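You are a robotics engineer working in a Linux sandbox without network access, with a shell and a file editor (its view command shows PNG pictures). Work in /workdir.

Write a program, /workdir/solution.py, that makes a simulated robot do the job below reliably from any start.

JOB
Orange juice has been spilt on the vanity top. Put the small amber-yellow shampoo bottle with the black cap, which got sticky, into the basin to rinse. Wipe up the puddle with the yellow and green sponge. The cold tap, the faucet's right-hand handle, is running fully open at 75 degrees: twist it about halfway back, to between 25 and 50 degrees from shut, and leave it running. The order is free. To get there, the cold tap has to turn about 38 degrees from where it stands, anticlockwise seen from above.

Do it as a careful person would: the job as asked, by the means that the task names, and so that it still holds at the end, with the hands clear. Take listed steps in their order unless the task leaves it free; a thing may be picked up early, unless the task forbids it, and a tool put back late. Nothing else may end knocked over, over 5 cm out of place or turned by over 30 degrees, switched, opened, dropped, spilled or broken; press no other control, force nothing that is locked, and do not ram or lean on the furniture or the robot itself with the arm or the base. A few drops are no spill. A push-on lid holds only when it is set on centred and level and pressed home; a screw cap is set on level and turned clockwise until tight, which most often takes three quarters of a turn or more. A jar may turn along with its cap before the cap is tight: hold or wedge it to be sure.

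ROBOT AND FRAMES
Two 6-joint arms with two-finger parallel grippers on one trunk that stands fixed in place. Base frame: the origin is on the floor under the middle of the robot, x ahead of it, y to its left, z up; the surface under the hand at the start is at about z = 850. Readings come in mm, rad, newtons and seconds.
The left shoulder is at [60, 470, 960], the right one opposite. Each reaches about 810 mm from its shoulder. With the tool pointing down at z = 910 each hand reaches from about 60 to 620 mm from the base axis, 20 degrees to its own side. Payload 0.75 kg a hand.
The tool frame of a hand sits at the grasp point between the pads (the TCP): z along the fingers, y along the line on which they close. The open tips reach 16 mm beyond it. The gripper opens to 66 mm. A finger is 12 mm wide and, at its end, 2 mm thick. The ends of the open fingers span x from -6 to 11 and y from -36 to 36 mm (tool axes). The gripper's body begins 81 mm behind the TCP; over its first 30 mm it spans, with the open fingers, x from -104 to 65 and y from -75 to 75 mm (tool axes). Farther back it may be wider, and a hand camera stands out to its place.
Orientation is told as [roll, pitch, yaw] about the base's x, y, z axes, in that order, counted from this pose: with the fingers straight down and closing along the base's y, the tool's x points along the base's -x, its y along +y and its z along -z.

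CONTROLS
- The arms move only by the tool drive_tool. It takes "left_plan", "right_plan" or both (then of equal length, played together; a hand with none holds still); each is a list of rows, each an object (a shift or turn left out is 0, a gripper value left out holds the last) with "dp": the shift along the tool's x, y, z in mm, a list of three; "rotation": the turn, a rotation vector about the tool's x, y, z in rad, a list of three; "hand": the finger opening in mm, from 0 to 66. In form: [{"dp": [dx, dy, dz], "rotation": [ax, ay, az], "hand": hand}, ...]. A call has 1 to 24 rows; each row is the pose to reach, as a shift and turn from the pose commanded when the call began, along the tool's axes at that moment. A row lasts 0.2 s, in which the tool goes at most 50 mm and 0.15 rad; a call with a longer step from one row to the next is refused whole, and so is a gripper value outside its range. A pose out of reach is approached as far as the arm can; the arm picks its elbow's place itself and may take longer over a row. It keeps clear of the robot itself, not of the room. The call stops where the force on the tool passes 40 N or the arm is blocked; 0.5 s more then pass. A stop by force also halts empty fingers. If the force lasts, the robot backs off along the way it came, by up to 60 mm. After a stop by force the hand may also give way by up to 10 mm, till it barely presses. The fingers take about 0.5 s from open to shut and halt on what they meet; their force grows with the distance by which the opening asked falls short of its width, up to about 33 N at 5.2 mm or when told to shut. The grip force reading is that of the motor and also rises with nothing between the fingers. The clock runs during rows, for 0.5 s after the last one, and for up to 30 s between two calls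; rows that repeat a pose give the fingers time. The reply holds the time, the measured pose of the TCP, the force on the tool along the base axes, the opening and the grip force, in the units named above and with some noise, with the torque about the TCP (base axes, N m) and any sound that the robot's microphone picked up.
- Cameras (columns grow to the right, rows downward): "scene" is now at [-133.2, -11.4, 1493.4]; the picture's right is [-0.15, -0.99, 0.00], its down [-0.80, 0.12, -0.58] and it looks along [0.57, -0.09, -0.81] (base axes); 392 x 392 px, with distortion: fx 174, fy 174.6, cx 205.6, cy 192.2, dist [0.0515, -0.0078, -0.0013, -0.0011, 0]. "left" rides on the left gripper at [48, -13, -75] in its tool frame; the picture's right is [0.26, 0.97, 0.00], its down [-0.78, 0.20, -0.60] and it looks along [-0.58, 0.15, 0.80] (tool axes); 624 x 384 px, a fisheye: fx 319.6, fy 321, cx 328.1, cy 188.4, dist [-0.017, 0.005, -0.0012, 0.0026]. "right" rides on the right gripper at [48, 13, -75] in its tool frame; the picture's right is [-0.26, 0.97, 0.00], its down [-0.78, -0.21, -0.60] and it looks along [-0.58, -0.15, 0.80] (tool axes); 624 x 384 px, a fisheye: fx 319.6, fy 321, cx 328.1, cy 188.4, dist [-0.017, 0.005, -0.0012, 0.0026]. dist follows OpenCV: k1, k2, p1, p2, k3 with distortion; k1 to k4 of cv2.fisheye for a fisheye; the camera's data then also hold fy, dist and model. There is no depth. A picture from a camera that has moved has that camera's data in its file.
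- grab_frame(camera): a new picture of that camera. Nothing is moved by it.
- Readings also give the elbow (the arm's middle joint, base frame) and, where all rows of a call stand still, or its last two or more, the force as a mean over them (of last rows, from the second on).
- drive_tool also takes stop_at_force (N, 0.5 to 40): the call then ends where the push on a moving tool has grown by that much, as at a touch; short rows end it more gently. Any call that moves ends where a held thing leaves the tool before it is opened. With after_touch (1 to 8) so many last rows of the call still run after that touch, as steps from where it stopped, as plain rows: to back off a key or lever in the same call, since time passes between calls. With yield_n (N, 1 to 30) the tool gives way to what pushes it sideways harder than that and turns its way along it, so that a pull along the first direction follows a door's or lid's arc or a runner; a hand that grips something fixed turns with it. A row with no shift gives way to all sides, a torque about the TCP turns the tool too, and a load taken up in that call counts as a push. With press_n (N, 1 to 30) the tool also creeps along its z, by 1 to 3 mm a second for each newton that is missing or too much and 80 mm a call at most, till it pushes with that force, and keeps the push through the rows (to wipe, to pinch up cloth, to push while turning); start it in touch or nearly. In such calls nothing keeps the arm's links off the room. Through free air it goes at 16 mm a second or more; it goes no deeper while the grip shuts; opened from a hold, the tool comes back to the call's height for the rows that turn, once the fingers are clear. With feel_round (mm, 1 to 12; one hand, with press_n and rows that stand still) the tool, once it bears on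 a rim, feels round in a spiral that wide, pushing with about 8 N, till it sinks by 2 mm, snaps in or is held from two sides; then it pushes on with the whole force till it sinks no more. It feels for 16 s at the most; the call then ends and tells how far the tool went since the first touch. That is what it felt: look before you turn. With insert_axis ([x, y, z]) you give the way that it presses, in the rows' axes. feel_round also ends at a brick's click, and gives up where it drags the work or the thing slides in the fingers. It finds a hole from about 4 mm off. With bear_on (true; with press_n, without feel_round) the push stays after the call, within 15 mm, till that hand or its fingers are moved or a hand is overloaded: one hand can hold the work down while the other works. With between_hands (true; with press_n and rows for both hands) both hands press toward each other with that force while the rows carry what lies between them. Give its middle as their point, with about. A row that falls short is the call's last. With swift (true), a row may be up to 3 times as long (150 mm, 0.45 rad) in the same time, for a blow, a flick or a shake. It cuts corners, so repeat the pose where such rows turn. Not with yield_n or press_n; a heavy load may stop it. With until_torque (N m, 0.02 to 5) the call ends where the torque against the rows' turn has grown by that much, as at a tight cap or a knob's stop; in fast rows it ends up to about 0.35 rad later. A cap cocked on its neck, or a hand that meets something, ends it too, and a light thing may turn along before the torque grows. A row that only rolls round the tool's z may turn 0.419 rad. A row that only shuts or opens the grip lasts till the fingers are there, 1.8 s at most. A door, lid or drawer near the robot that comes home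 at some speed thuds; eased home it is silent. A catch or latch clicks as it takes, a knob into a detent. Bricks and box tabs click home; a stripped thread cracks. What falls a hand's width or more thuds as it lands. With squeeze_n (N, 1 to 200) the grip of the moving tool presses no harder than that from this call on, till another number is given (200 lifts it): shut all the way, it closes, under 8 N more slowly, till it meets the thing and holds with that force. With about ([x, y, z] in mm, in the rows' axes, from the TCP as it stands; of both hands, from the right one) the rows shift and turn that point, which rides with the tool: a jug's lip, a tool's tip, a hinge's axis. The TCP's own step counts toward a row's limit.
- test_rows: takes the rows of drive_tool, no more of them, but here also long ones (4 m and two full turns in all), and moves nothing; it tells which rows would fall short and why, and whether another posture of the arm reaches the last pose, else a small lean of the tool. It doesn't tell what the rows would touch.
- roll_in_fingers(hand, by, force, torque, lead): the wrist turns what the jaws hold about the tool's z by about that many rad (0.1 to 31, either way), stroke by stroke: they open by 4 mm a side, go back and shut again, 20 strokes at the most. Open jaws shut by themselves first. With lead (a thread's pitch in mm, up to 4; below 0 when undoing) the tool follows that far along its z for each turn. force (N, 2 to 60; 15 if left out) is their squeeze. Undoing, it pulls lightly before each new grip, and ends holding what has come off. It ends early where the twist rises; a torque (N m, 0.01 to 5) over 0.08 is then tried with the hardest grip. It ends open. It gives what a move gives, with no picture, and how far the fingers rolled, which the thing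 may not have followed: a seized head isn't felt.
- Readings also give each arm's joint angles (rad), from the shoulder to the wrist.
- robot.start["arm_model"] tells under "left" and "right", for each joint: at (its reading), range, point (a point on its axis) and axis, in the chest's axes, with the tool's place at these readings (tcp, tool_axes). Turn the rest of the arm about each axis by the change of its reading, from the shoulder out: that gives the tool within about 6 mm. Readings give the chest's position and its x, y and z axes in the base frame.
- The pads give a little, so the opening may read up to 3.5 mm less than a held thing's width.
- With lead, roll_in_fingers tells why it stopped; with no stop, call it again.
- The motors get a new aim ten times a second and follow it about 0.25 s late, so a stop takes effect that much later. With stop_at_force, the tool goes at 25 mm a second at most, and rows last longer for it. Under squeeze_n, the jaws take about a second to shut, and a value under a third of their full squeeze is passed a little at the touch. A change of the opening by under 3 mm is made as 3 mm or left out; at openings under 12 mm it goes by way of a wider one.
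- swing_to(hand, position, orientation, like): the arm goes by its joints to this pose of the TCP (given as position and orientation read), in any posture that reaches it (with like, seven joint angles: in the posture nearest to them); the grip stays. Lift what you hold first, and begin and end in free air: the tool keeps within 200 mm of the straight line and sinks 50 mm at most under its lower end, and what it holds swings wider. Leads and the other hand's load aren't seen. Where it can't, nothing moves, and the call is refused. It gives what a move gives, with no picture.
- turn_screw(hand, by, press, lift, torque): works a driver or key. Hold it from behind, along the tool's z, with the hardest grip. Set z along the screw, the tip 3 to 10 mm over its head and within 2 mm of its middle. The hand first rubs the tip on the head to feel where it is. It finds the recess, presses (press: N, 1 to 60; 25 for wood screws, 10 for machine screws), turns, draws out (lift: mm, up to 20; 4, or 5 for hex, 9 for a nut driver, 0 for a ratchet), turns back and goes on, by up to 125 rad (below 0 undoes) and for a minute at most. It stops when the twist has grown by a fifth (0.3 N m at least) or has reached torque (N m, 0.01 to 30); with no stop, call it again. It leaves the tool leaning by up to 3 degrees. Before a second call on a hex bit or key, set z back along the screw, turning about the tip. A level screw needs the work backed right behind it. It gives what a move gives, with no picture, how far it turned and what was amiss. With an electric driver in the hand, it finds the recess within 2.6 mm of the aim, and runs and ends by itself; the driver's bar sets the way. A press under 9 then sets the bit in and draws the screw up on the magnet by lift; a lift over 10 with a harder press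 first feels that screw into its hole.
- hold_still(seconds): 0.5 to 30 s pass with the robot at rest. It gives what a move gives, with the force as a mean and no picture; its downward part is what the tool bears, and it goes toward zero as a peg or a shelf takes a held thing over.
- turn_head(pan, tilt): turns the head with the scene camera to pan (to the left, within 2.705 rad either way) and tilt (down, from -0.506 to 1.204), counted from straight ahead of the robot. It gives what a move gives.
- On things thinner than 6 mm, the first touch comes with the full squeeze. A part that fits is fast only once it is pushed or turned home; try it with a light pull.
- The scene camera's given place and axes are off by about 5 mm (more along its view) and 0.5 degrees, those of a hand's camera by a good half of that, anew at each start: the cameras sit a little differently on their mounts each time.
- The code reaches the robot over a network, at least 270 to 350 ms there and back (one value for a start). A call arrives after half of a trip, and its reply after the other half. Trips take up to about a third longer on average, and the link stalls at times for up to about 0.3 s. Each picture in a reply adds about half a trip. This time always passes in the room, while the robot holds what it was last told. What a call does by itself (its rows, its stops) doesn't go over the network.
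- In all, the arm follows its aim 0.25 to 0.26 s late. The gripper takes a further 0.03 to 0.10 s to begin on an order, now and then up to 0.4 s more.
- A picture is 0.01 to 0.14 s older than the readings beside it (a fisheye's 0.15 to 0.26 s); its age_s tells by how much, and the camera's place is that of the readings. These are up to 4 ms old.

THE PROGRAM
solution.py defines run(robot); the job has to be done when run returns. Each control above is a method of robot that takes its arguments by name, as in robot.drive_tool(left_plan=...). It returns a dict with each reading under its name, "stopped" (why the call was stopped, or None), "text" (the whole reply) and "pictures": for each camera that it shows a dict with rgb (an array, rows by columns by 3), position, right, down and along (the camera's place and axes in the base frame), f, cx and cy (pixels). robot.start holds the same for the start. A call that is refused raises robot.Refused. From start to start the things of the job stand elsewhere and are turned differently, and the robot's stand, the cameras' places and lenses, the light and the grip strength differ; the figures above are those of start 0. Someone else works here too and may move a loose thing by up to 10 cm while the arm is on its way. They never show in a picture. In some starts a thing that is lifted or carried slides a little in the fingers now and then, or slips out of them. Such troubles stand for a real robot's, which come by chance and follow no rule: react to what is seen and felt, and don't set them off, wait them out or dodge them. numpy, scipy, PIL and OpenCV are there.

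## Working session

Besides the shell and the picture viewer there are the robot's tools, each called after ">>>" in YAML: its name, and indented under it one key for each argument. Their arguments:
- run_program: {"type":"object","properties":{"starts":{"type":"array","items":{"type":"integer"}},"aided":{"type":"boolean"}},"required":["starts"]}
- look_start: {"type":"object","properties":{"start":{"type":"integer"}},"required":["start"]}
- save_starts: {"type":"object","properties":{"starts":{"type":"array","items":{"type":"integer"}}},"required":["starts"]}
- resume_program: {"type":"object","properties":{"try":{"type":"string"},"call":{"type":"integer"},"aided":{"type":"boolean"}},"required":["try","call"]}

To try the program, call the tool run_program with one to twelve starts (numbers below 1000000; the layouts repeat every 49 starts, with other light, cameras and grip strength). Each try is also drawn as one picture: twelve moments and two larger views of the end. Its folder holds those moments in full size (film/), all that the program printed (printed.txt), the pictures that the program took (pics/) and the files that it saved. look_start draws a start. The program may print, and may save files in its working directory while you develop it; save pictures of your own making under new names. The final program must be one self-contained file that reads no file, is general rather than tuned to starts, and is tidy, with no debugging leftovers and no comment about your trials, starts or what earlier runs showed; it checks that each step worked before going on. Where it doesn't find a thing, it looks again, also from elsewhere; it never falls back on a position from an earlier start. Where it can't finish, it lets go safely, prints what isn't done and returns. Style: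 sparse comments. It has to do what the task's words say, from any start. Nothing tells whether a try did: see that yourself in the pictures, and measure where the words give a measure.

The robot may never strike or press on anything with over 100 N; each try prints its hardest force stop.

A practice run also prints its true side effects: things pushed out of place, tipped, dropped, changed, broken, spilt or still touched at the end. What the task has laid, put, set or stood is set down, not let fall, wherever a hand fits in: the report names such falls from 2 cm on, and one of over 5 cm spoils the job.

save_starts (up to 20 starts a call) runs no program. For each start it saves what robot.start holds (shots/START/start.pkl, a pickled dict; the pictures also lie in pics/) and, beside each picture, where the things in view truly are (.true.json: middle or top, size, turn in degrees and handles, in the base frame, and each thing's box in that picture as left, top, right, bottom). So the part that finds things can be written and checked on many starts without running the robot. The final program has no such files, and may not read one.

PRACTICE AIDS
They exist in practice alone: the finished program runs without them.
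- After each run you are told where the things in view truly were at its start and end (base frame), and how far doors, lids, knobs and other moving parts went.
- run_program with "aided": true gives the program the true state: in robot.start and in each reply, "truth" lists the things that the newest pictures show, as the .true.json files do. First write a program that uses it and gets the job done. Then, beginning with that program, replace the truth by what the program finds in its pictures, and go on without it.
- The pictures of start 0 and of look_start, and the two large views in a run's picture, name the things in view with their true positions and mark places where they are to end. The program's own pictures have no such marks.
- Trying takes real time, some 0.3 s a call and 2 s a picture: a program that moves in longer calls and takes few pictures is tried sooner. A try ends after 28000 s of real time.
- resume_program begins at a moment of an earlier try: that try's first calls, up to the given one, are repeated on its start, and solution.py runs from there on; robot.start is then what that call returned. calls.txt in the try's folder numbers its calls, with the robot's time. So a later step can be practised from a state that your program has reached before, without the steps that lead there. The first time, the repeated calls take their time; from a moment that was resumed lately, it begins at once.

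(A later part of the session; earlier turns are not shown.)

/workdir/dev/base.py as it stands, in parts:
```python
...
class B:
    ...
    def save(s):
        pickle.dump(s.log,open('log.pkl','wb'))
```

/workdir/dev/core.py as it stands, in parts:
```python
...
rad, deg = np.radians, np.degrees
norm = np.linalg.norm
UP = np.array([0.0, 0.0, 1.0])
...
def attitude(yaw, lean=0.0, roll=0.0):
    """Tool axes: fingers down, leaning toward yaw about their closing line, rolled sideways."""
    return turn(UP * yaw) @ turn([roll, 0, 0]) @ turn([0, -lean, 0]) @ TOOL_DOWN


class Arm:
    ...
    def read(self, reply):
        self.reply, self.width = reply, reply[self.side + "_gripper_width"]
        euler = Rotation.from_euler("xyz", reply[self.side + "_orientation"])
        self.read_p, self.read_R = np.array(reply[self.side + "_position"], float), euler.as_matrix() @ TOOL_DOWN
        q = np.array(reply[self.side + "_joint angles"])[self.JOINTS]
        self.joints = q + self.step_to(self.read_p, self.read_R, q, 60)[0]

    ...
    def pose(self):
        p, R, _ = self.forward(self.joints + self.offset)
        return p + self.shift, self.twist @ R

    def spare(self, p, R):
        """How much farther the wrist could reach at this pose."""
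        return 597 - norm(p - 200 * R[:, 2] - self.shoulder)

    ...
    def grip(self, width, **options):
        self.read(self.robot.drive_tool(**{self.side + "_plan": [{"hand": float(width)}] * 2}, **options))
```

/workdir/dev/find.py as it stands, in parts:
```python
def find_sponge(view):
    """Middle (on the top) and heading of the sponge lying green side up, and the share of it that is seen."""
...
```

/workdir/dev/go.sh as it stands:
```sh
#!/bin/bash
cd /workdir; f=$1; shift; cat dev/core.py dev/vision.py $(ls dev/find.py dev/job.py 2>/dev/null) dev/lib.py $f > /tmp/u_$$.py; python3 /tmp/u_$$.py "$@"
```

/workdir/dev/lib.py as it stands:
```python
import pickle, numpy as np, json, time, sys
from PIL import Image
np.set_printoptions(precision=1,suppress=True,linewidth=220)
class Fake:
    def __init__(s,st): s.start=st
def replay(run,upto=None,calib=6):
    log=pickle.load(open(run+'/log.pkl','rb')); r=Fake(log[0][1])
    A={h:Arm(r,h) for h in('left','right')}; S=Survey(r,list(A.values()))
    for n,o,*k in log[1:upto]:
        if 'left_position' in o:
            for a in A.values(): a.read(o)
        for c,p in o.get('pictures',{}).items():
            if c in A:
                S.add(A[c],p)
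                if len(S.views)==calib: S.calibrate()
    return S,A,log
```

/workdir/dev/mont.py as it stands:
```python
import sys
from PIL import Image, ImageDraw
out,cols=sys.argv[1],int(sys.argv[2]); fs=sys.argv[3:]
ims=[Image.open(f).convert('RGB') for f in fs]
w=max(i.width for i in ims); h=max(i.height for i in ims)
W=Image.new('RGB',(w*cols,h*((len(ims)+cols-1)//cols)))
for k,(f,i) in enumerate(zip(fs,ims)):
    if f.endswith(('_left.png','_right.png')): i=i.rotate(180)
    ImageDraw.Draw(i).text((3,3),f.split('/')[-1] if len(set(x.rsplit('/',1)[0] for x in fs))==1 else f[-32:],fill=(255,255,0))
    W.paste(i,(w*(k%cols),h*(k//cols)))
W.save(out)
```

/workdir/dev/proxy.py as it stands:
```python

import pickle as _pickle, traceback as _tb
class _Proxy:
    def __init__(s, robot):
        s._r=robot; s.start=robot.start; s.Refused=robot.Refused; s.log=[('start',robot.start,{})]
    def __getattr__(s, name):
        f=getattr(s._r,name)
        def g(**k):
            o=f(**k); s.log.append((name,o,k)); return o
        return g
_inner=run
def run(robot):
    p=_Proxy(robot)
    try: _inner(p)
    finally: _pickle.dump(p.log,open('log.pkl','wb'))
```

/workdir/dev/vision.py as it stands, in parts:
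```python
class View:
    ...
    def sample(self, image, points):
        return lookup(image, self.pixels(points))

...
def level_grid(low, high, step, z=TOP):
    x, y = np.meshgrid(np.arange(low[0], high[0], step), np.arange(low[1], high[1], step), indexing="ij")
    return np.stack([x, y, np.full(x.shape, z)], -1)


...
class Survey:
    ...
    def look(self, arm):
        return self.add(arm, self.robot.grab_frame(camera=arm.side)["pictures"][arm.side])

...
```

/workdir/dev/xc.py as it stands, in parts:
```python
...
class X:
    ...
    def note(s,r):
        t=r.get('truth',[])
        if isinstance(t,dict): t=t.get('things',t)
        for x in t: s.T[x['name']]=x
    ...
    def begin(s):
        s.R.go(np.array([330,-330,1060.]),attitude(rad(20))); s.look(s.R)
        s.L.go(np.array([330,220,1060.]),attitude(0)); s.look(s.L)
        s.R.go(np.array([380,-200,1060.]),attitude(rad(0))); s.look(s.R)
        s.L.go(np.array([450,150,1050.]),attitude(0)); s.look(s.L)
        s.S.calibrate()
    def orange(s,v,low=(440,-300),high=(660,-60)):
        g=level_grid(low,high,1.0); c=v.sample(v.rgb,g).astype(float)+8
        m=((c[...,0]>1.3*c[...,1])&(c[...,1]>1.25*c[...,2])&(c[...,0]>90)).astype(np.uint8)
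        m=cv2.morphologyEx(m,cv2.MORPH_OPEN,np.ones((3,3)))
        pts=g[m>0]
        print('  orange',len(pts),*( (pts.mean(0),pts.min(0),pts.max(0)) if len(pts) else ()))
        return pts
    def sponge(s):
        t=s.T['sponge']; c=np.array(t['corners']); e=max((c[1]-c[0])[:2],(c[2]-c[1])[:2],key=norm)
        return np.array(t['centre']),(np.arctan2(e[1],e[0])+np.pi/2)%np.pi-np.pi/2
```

>>> run_program:
  starts: [21]
  aided: true

```text
start 21: the program ran to its end; ended at 99 s after 53 calls; force stops 0; side effects: none; picture: runs/013_start21/film.png
truly, at the start (base frame, mm): small shampoo bottle middle [334.0, -141.0, 893.0], turned 89.0 degrees; basin top [513.0, 270.0, 682.0], turned -90.0 degrees; sponge middle [506.0, -43.0, 866.0]; cold tap middle [720.0, 210.0, 915.0], turned to 75.0 degrees (shut 0.0, open 75.0); lid middle [334.0, -141.0, 932.0], turned 89.0 degrees; drain stopper middle [513.0, 270.0, 694.0], slid to 0.0 (shut 0.0, open 10.0); sanitiser pump middle [763.0, 62.0, 1059.0], slid to -0.0 (shut 0.0, open 13.0); hot tap middle [745.0, 354.0, 915.0], turned to 0.0 degrees (shut 0.0, open 75.0); drain knob middle [774.0, 278.0, 930.0], slid to -0.0 (shut 0.0, open 30.0)
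truly, at the end (base frame, mm): small shampoo bottle middle [334.0, -141.0, 893.0], turned 89.0 degrees; basin top [513.0, 270.0, 682.0], turned -90.0 degrees; sponge middle [454.0, -52.0, 866.0]; cold tap middle [720.0, 210.0, 915.0], turned to 75.0 degrees (shut 0.0, open 75.0); lid middle [334.0, -141.0, 932.0], turned 89.0 degrees; drain stopper middle [513.0, 270.0, 694.0], slid to 0.0 (shut 0.0, open 10.0); hot tap middle [745.0, 354.0, 915.0], turned to 0.0 degrees (shut 0.0, open 75.0)
truly, parts that move: cold tap turns from 0 (shut) to 75 (open) degrees: 75 at the start, 75 to 75 on the way, 75 at the end; drain stopper slides from 0 (shut) to 10 (open) mm: 0 at the start, 0 to 0 on the way, 0 at the end; sanitiser pump slides from 0 (shut) to 13 (open) mm: -0 at the start, -0 to -0 on the way, -0 at the end; hot tap turns from 0 (shut) to 75 (open) degrees: 0 at the start, 0 to 0 on the way, 0 at the end; drain knob slides from 0 (shut) to 30 (open) mm: -0 at the start, -0 to -0 on the way, -0 at the end
np.float32(0.5359264))
  look right True true [504.9 -47.7 925.9] res [ 0.  -0.8 -0.1] [-0.2 -0.1  0.1] dq [ 1.4  0.2  0.  -3.4 -1.7 -5. ]
Thing(middle=array([509.7, -43.6, 850. ]), axis=array([ 1., -0.,  0.]), fit=np.float32(0.8484075))
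  look right True true [506.7 -44.7 890.5] res [ 0.3 -0.7 -0.2] [-0.1 -0.1  0.1] dq [ 1.4  0.2  0.  -3.4 -1.8 -5. ]
down [507.0, -42.0, 866.0] 884.0 -3 tip [512.3 -40.9 875.8] F [3.8, 3.0, 12.0] None
  look right True true [489.6 -73.9 888.1] res [ 0.  -0.4  0.1] [-0.1 -0.1  0.1] dq [ 1.4  0.2  0.1 -3.4 -1.8 -5. ]
near [494.0, -63.0, 868.0] 898.0 -2 tip [495.  -70.  873.3] F [13.9, 16.1, 6.1] None
  look right True true [ 564.1 -192.4  882.5] res [-0.3 -0.8  0.3] [-0.1 -0.1  0. ] dq [ 1.4  0.2  0.1 -3.4 -1.8 -5.1]
over [561.0, -177.0, 866.0] 892.0 4 tip [ 569.3 -188.8  867.6] F [-18.5, -0.2, 8.6] None
  look right True true [ 543.2 -108.4  881.6] res [ 0.  -0.2  0.2] [-0.1 -0.   0. ] dq [ 1.4  0.2  0.1 -3.4 -1.8 -5.1]
far [549.0, -112.0, 865.0] 891.0 8 tip [ 548.8 -105.2  866.8] F [-7.3, -16.4, 11.5] None
  look right True true [ 531.  -189.9  880.8] res [-0.1 -0.3  0.4] [-0.  -0.1  0. ] dq [ 1.4  0.1  0.1 -3.4 -1.8 -5.1]
close [528.0, -166.0, 867.0] 896.0 3 tip [ 536.  -186.   865.9] F [-15.4, 1.0, 11.4] None
  look right True true [ 579.2 -264.8  880.9] res [-0.1 -0.7  0.8] [-0.1 -0.1 -0. ] dq [ 1.4  0.1  0.2 -3.4 -1.8 -5.1]
aside [576.0, -242.0, 867.0] 892.0 3 tip [ 584.4 -261.3  865.9] F [-16.3, 3.2, 11.8] None
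  look right True true [ 583.3 -263.9  885.2] res [-0.2  0.1  0.6] [-0.1 -0.1  0.1] dq [ 1.4  0.1  0.2 -3.4 -1.8 -5.1]
again [585.0, -252.0, 866.0] 886.0 9 tip [ 588.6 -260.3  870.4] F [4.5, 3.2, 2.7] stopped in row 7 (right hand): the held thing left the tool; the commanded pose is now the measured one
  look right True true [ 582.7 -260.1  884.8] res [-0.3 -0.5  0.7] [-0.1 -0.   0. ] dq [ 1.4  0.1  0.2 -3.4 -1.8 -5.1]
again [582.0, -247.0, 866.0] 886.0 12 tip [ 588.  -256.4  869.9] F [12.5, 9.4, 3.2] None
  look right True true [472.1 -67.4 880.4] res [-0.1 -0.1 -0.6] [-0.1  0.  -0.1] dq [ 1.4  0.1  0.2 -3.4 -1.8 -5.1]
home [478.0, -65.0, 866.0] 890.0 16 tip [477.3 -64.  865.5] F [-7.9, -16.3, 7.2] None
up [454.0, -52.0, 866.0] 882.0 9 tip [468.1 -60.1 904.6] F [-2.4, -1.9, -1.8] stopped in row 3 (right hand): the held thing left the tool; the commanded pose is now the measured one
  look right True true [ 497.9 -183.3  989.8] res [-0.7  0.2  0.1] [-0.1  0.1  0. ] dq [ 1.4  0.1  0.2 -3.4 -1.8 -5.1]
  orange 0
```

```bash
cd /workdir/runs/013_start21/pics; ls *.png | tail -24 | tr '\n' ' '; python3 ../../../dev/mont.py /tmp/m.png 4 $(ls *_left.png *_right.png | sort | tail -20)
```

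```text
007_right.png 010_left.png 014_right.png 018_right.png 020_right.png 021_left.png 024_right.png 025_left.png 027_right.png 029_left.png 031_right.png 032_left.png 035_right.png 036_left.png 039_right.png 040_left.png 047_right.png 048_left.png 054_right.png 055_left.png 059_right.png 060_left.png 062_left.png 065_right.png 
```

View /tmp/m.png

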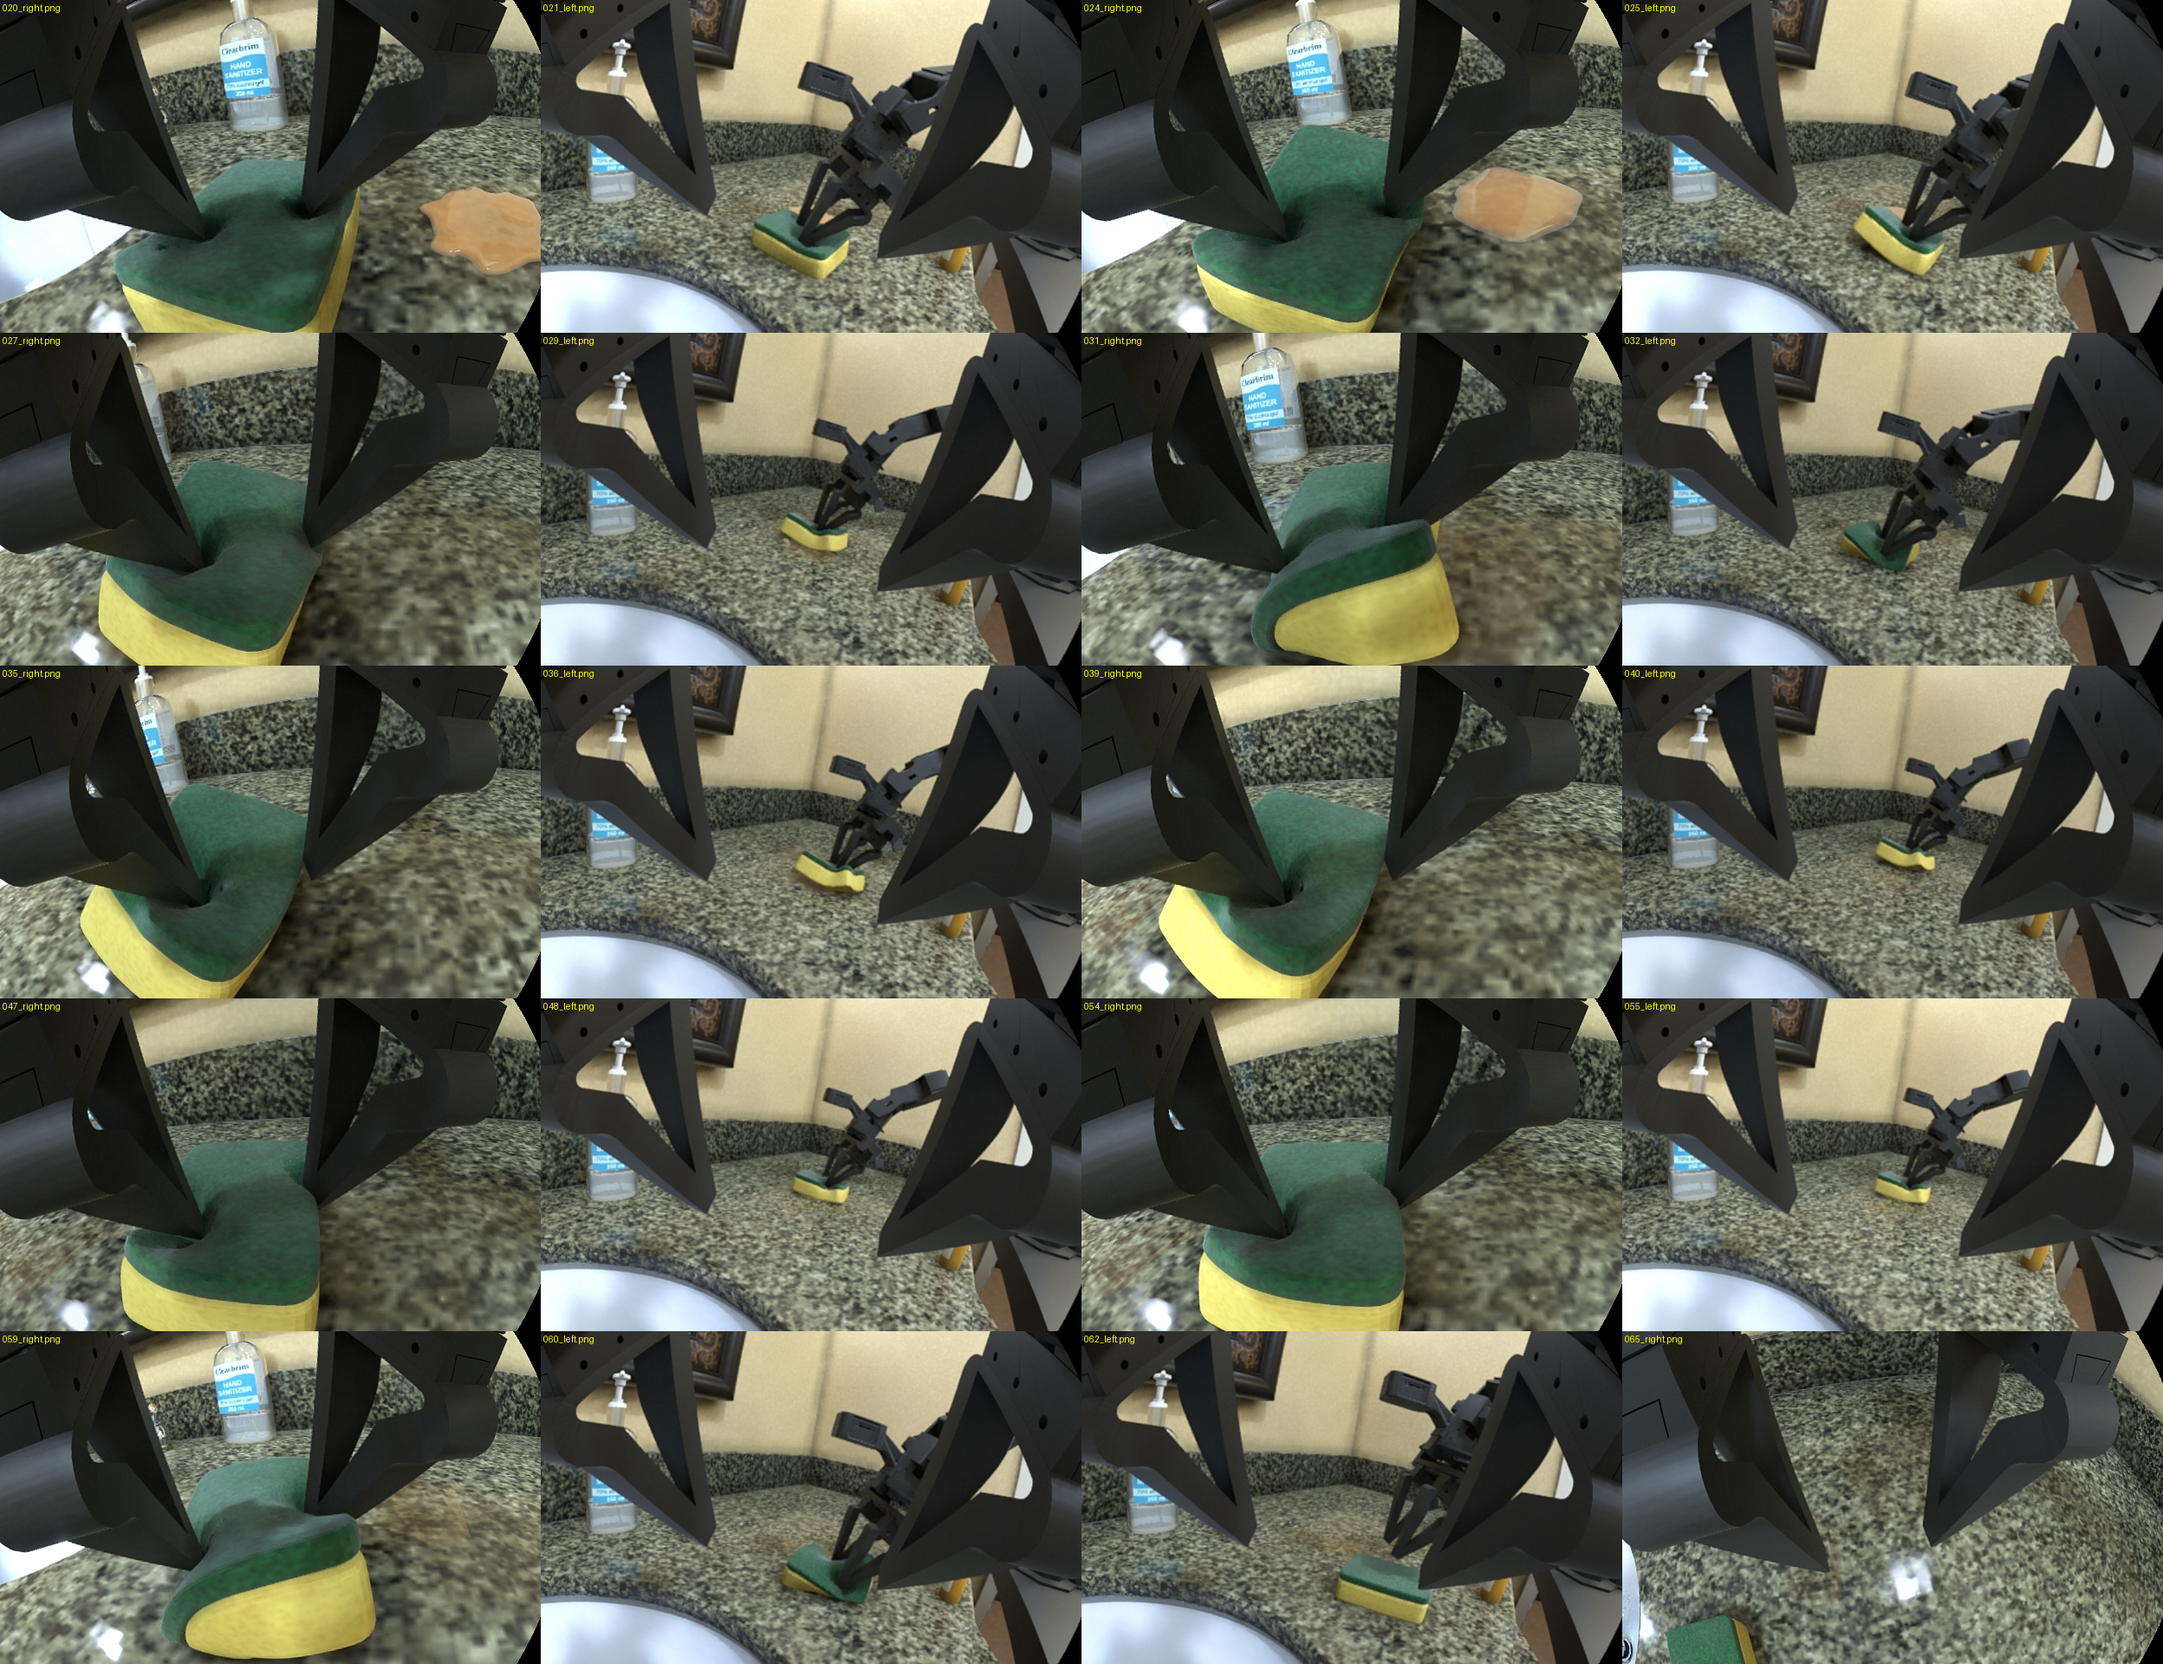

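```bash
cd /workdir; cat > dev/u12.py <<'EOF'
S,A,log=replay(sys.argv[1])
g=level_grid([420,-320],[700,-10],1.0)
rows=[]
for i in map(int,sys.argv[2:]):
    v=S.views[i]
    c=v.sample(v.rgb,g)[::-1,::-1]
    r=v.sample(v.red,g)[::-1,::-1]
    r=cv2.GaussianBlur(r,(0,0),3)
    h=cv2.applyColorMap(np.clip(128+r*700,0,255).astype(np.uint8),cv2.COLORMAP_JET)[...,::-1]
    rows.append(np.vstack([c,h]))
Image.fromarray(np.hstack(rows)).save('/tmp/m.png')
print(len(S.views))
EOF
dev/go.sh dev/u12.py runs/013_start21 6 -13 -11 -9 -7 -5 -3 -2 -1
```

```text
28
```

View /tmp/m.png

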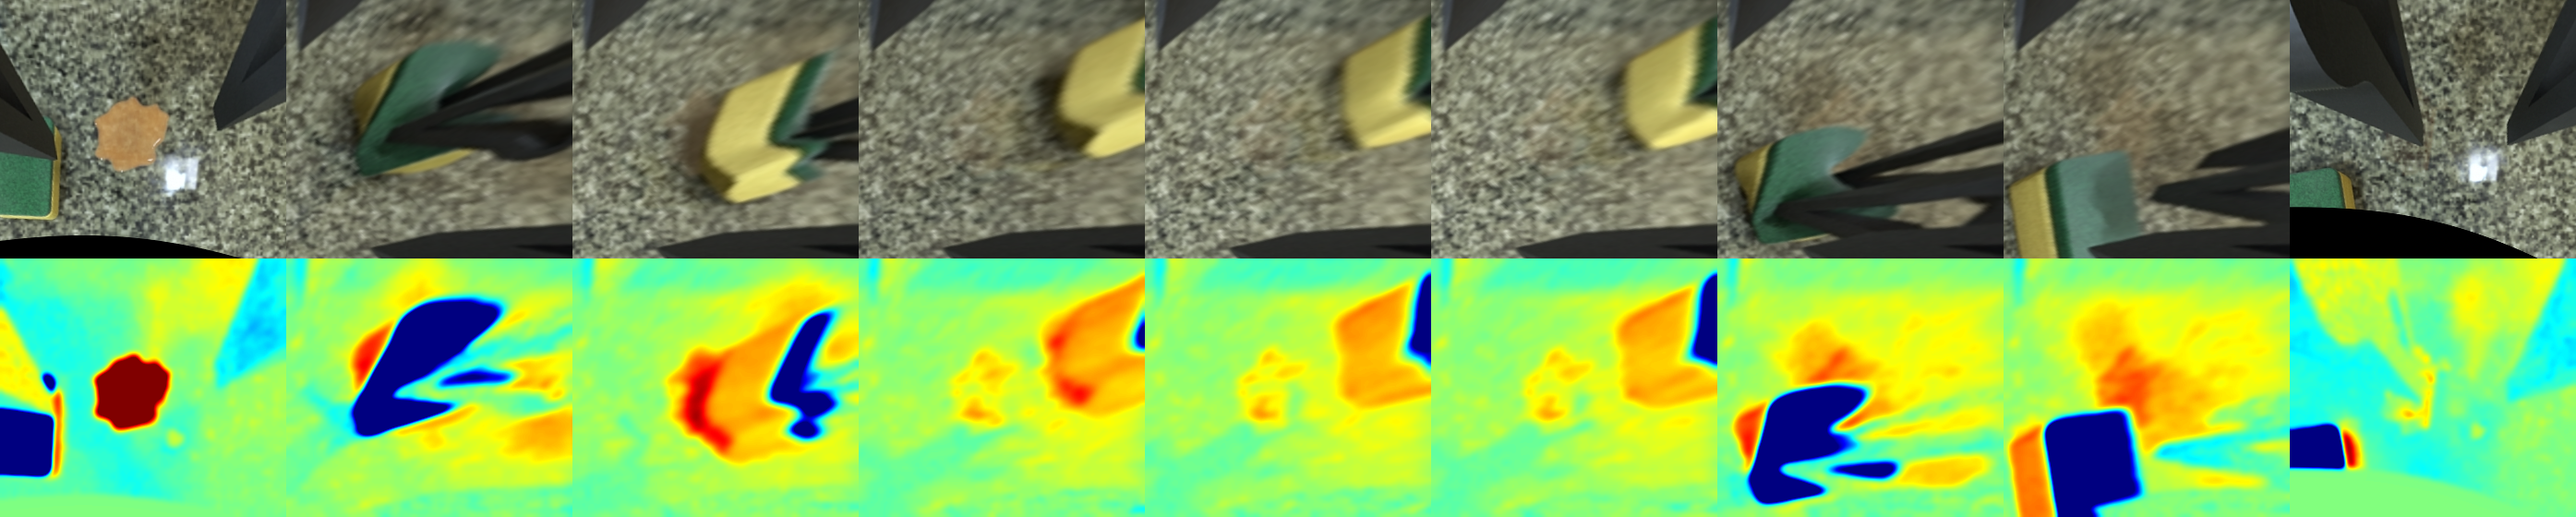

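View /workdir/runs/013_start21/film.png

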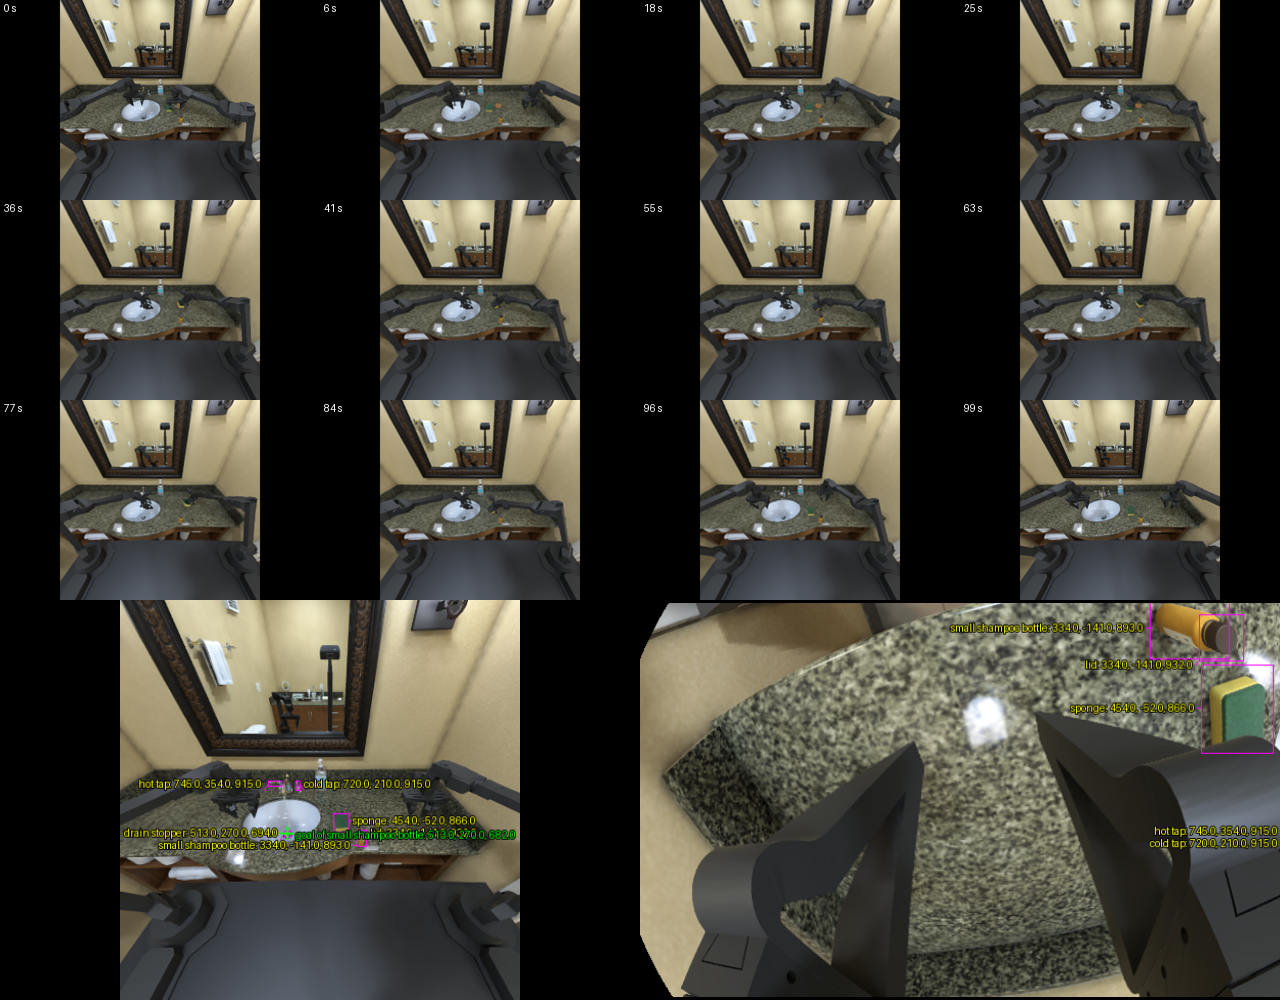

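```bash
cd /workdir; cat > dev/x8.py <<'EOF'
def run(robot):
    x=X(robot); x.begin(); R=x.R; L=x.L
    L.go(np.array([430,130,980.]),attitude(rad(-70),rad(40)))
    def gaze(c,dist=250):
        d=c-R.shoulder; yaw=np.arctan2(d[1],d[0])
        for lean in range(0,60,2):
            A=attitude(yaw,rad(lean)); p=c-A@(np.array([48,13,-75])+dist*np.array([-.338,-.133,.932]))
            if R.spare(p,A)>15: break
        return p,A
    def go(p,A,**k):
        for _ in range(4):
            s=R.go(p,A,**k)
            if not s: break
            print('   stop',s)
    go(*gaze(np.array([520,-100,850.]))); v=x.look(R); sp=find_sponge(v); pts=x.orange(v); P=pts.mean(0); print(sp)
    go(*gaze(P,210)); x.look(R)
    def side(): x.note(robot.grab_frame(camera='left'))
    def tr(tag):
        t=x.T['sponge']; p,A=R.pose(); c,yaw=x.sponge(); print(tag,t['centre'],t['top_z'],round(deg(yaw)),'tip',p+A@[2.5,0,16],'F',R.reply['right_force'],R.reply['stopped'])
    d=P-R.shoulder; yaw=np.arctan2(d[1],d[0]); A=attitude(yaw,rad(32)); tip=A@[2.5,0,16]
    def at(c,z=866): return np.r_[c[:2],z]-tip,A
    u=sp.axis*np.sign(sp.axis[0]); n=np.cross(UP,u)
    R.grip(20); go(*at(sp.middle,910),within=2); sp=find_sponge(x.look(R)) or sp
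    e=P-u*100; w=(e-sp.middle)/norm(e-sp.middle)
    go(*at(sp.middle-12*w),step=8); side(); tr('down')
    go(*at(e-12*w),step=12); x.look(R); side(); tr('near')
    for z,pat in ((866,[(0,1),(0,-1)]),(866,[(25,1),(25,-1),(-25,1),(-25,-1),(0,1),(0,-1)]),(858,[(25,1),(25,-1),(-25,1),(-25,-1),(0,1),(0,-1)]),(873,[(25,1),(25,-1),(-25,1),(-25,-1),(0,1),(0,-1)])):
        go(R.pose()[0]+UP*45,A); sp=find_sponge(x.look(R)); print(sp); u=sp.axis*np.sign(sp.axis[0]); n=np.cross(UP,u)
        go(*at(sp.middle,895)); go(*at(sp.middle,z),step=8)
        for i,(s,r) in enumerate(pat):
            go(*at(P+n*s+u*r*65,z),step=14)
            if i in (0,3): x.look(R); side(); tr('stroke')
        go(*at(P-u*115,z),step=14); go(R.pose()[0]+UP*45,A); side(); tr('up'); R.grip(66)
        go(*gaze(P,210)); x.look(R); R.grip(20); go(*at(P-u*115,915)); 
        go(*at(P-u*115,880),step=40) if 0 else None
        go(R.pose()[0]-UP*45+UP*0,A) if 0 else None
        go(*at(P-u*115,885))
    go(R.pose()[0]+UP*60,A); R.grip(66); R.read(robot.hold_still(seconds=30)); go(*gaze(P,210)); x.look(R); go(*gaze(P,150)); x.look(R)
EOF
cat dev/core.py dev/vision.py dev/find.py dev/xc.py dev/x8.py dev/proxy.py > solution.py
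```

```text
(no output)
```

>>> run_program:
  starts: [21]
  aided: true

```text
start 21: the program crashed; ended at 107 s after 67 calls; force stops 1, the hardest at 40 N; side effects: sponge tipped; picture: runs/014_start21/film.png
truly, at the start (base frame, mm): small shampoo bottle middle [334.0, -141.0, 893.0], turned 89.0 degrees; basin top [513.0, 270.0, 682.0], turned -90.0 degrees; sponge middle [506.0, -43.0, 866.0]; cold tap middle [720.0, 210.0, 915.0], turned to 75.0 degrees (shut 0.0, open 75.0); lid middle [334.0, -141.0, 932.0], turned 89.0 degrees; drain stopper middle [513.0, 270.0, 694.0], slid to 0.0 (shut 0.0, open 10.0); sanitiser pump middle [763.0, 62.0, 1059.0], slid to -0.0 (shut 0.0, open 13.0); hot tap middle [745.0, 354.0, 915.0], turned to 0.0 degrees (shut 0.0, open 75.0); drain knob middle [774.0, 278.0, 930.0], slid to -0.0 (shut 0.0, open 30.0)
truly, at the end (base frame, mm): small shampoo bottle middle [334.0, -141.0, 893.0], turned 89.0 degrees; basin top [513.0, 270.0, 682.0], turned -90.0 degrees; sponge middle [611.0, -131.0, 897.0]; cold tap middle [720.0, 210.0, 915.0], turned to 75.0 degrees (shut 0.0, open 75.0); lid middle [334.0, -141.0, 932.0], turned 89.0 degrees; drain stopper middle [513.0, 270.0, 694.0], slid to 0.0 (shut 0.0, open 10.0); sanitiser pump middle [763.0, 62.0, 1059.0], slid to -0.0 (shut 0.0, open 13.0); hand sanitiser bottle middle [767.0, 61.0, 941.0], turned -98.0 degrees; hot tap middle [745.0, 354.0, 915.0], turned to 0.0 degrees (shut 0.0, open 75.0); toilet roll middle [427.0, -257.0, 526.0], turned 100.0 degrees
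truly, parts that move: cold tap turns from 0 (shut) to 75 (open) degrees: 75 at the start, 75 to 75 on the way, 75 at the end; drain stopper slides from 0 (shut) to 10 (open) mm: 0 at the start, 0 to 0 on the way, 0 at the end; sanitiser pump slides from 0 (shut) to 13 (open) mm: -0 at the start, -0 to -0 on the way, -0 at the end; hot tap turns from 0 (shut) to 75 (open) degrees: 0 at the start, 0 to 0 on the way, 0 at the end; drain knob slides from 0 (shut) to 30 (open) mm: -0 at the start, -0 to -0 on the way, -0 at the end
 -0.  -3.5 -1.7 -5. ]
near [450.0, -133.0, 867.0] 888.0 -2 tip [ 458.4 -128.9  875.5] F [13.4, 13.6, 4.5] None
  look right True true [ 449.9 -138.5  917.9] res [ 0.2 -0.5  0.3] [-0.1  0.  -0.1] dq [ 1.4  0.2 -0.  -3.5 -1.7 -5. ]
Thing(middle=array([ 447.5, -142.6,  850. ]), axis=array([ 1., -0.,  0.]), fit=np.float32(0.80301845))
  look right True true [ 605.5 -150.   885.5] res [ 0.1 -1.3  0.8] [-0. -0. -0.] dq [ 1.4  0.2  0.  -3.5 -1.7 -5.1]
stroke [599.0, -147.0, 867.0] 892.0 0 tip [ 610.9 -146.4  870.7] F [-23.5, -6.7, 8.5] None
up [423.0, -145.0, 866.0] 882.0 6 tip [ 425.2 -146.5  888.2] F [-0.1, -1.4, -10.2] None
  look right True true [ 513.7 -149.6  970.5] res [ 0.1 -0.4  0.1] [-0.2  0.1 -0. ] dq [ 1.4  0.2  0.  -3.5 -1.7 -5. ]
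  look right True true [ 429.  -149.1  943.4] res [-0.   0.3  0.4] [-0.  0. -0.] dq [ 1.4  0.2 -0.  -3.5 -1.7 -5. ]
Thing(middle=array([ 427.4, -145.4,  850. ]), axis=array([1. , 0.1, 0. ]), fit=np.float32(0.61970377))
  look right True true [ 602.4 -117.3  884.4] res [ 0.1 -1.   0.3] [-0.1 -0.1  0. ] dq [ 1.4  0.2 -0.  -3.5 -1.7 -5.1]
stroke [597.0, -116.0, 866.0] 893.0 6 tip [ 607.8 -113.8  869.5] F [-23.4, -9.8, 10.3] None
  look right True true [ 490.4 -195.4  868.1] res [-0.  -0.1  0.2] [-0.1 -0.1 -0. ] dq [ 1.4  0.2  0.  -3.5 -1.7 -5.1]
stroke [511.0, -177.0, 897.0] 945.0 -66 tip [ 495.6 -192.3  853. ] F [17.5, 8.2, 1.2] None
   stop stopped in row 3 (right hand): the force on the tool passed its limit at 40 N (the readings are from after the stop); the commanded pose is now the measured one
up [611.0, -131.0, 897.0] 945.0 -57 tip [ 434.3 -161.   910.8] F [-1.5, 1.2, -10.6] None
  look right True true [ 516.1 -152.3  971.2] res [ 0.1 -0.  -0.3] [-0.  0. -0.] dq [ 1.4  0.2  0.  -3.5 -1.7 -5.1]
  look right True true [ 428.  -165.6  943.2] res [-0.3  0.2  0.5] [ 0.  0. -0.] dq [ 1.4  0.2  0.  -3.5 -1.7 -5. ]
None
Traceback (most recent call last):
  File "solution.py", line 568, in run
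    try: _inner(p)
         ~~~~~~^^^
  File "solution.py", line 544, in run
    go(R.pose()[0]+UP*45,A); sp=find_sponge(x.look(R)); print(sp); u=sp.axis*np.sign(sp.axis[0]); n=np.cross(UP,u)
                                                                     ^^^^^^^
AttributeError: 'NoneType' object has no attribute 'axis'
```

```bash
cd /workdir/runs/014_start21/pics; ls *.png | tr '\n' ' '; python3 ../../../dev/mont.py /tmp/m.png 4 $(ls *_left.png *_right.png | sort | tail -20); grep -v "^  look" ../printed.txt | cut -c1-200
```

```text
000_left.png 000_right.png 000_scene.png 002_right.png 005_left.png 007_right.png 010_left.png 014_right.png 017_right.png 024_right.png 027_left.png 029_right.png 030_left.png 033_right.png 038_right.png 039_left.png 044_left.png 048_right.png 054_right.png 059_right.png 060_left.png 066_right.png 067_left.png 075_left.png 078_right.png 084_right.png   orange 335 [ 549.8 -149.2  850. ] [ 527. -182.  850.] [ 580. -125.  850.]
Thing(middle=array([510.2, -43.5, 850. ]), axis=array([ 1., -0.,  0.]), fit=np.float32(0.87169725))
down [507.0, -42.0, 867.0] 886.0 -3 tip [518.8 -30.9 880.7] F [-14.3, -15.4, 3.6] None
near [450.0, -133.0, 867.0] 888.0 -2 tip [ 458.4 -128.9  875.5] F [13.4, 13.6, 4.5] None
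Thing(middle=array([ 447.5, -142.6,  850. ]), axis=array([ 1., -0.,  0.]), fit=np.float32(0.80301845))
stroke [599.0, -147.0, 867.0] 892.0 0 tip [ 610.9 -146.4  870.7] F [-23.5, -6.7, 8.5] None
up [423.0, -145.0, 866.0] 882.0 6 tip [ 425.2 -146.5  888.2] F [-0.1, -1.4, -10.2] None
Thing(middle=array([ 427.4, -145.4,  850. ]), axis=array([1. , 0.1, 0. ]), fit=np.float32(0.61970377))
stroke [597.0, -116.0, 866.0] 893.0 6 tip [ 607.8 -113.8  869.5] F [-23.4, -9.8, 10.3] None
stroke [511.0, -177.0, 897.0] 945.0 -66 tip [ 495.6 -192.3  853. ] F [17.5, 8.2, 1.2] None
   stop stopped in row 3 (right hand): the force on the tool passed its limit at 40 N (the readings are from after the stop); the commanded pose is now the measured one
up [611.0, -131.0, 897.0] 945.0 -57 tip [ 434.3 -161.   910.8] F [-1.5, 1.2, -10.6] None
None
Traceback (most recent call last):
  File "solution.py", line 568, in run
    try: _inner(p)
         ~~~~~~^^^
  File "solution.py", line 544, in run
    go(R.pose()[0]+UP*45,A); sp=find_sponge(x.look(R)); print(sp); u=sp.axis*np.sign(sp.axis[0]); n=np.cross(UP,u)
                                                                     ^^^^^^^
AttributeError: 'NoneType' object has no attribute 'axis'
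```

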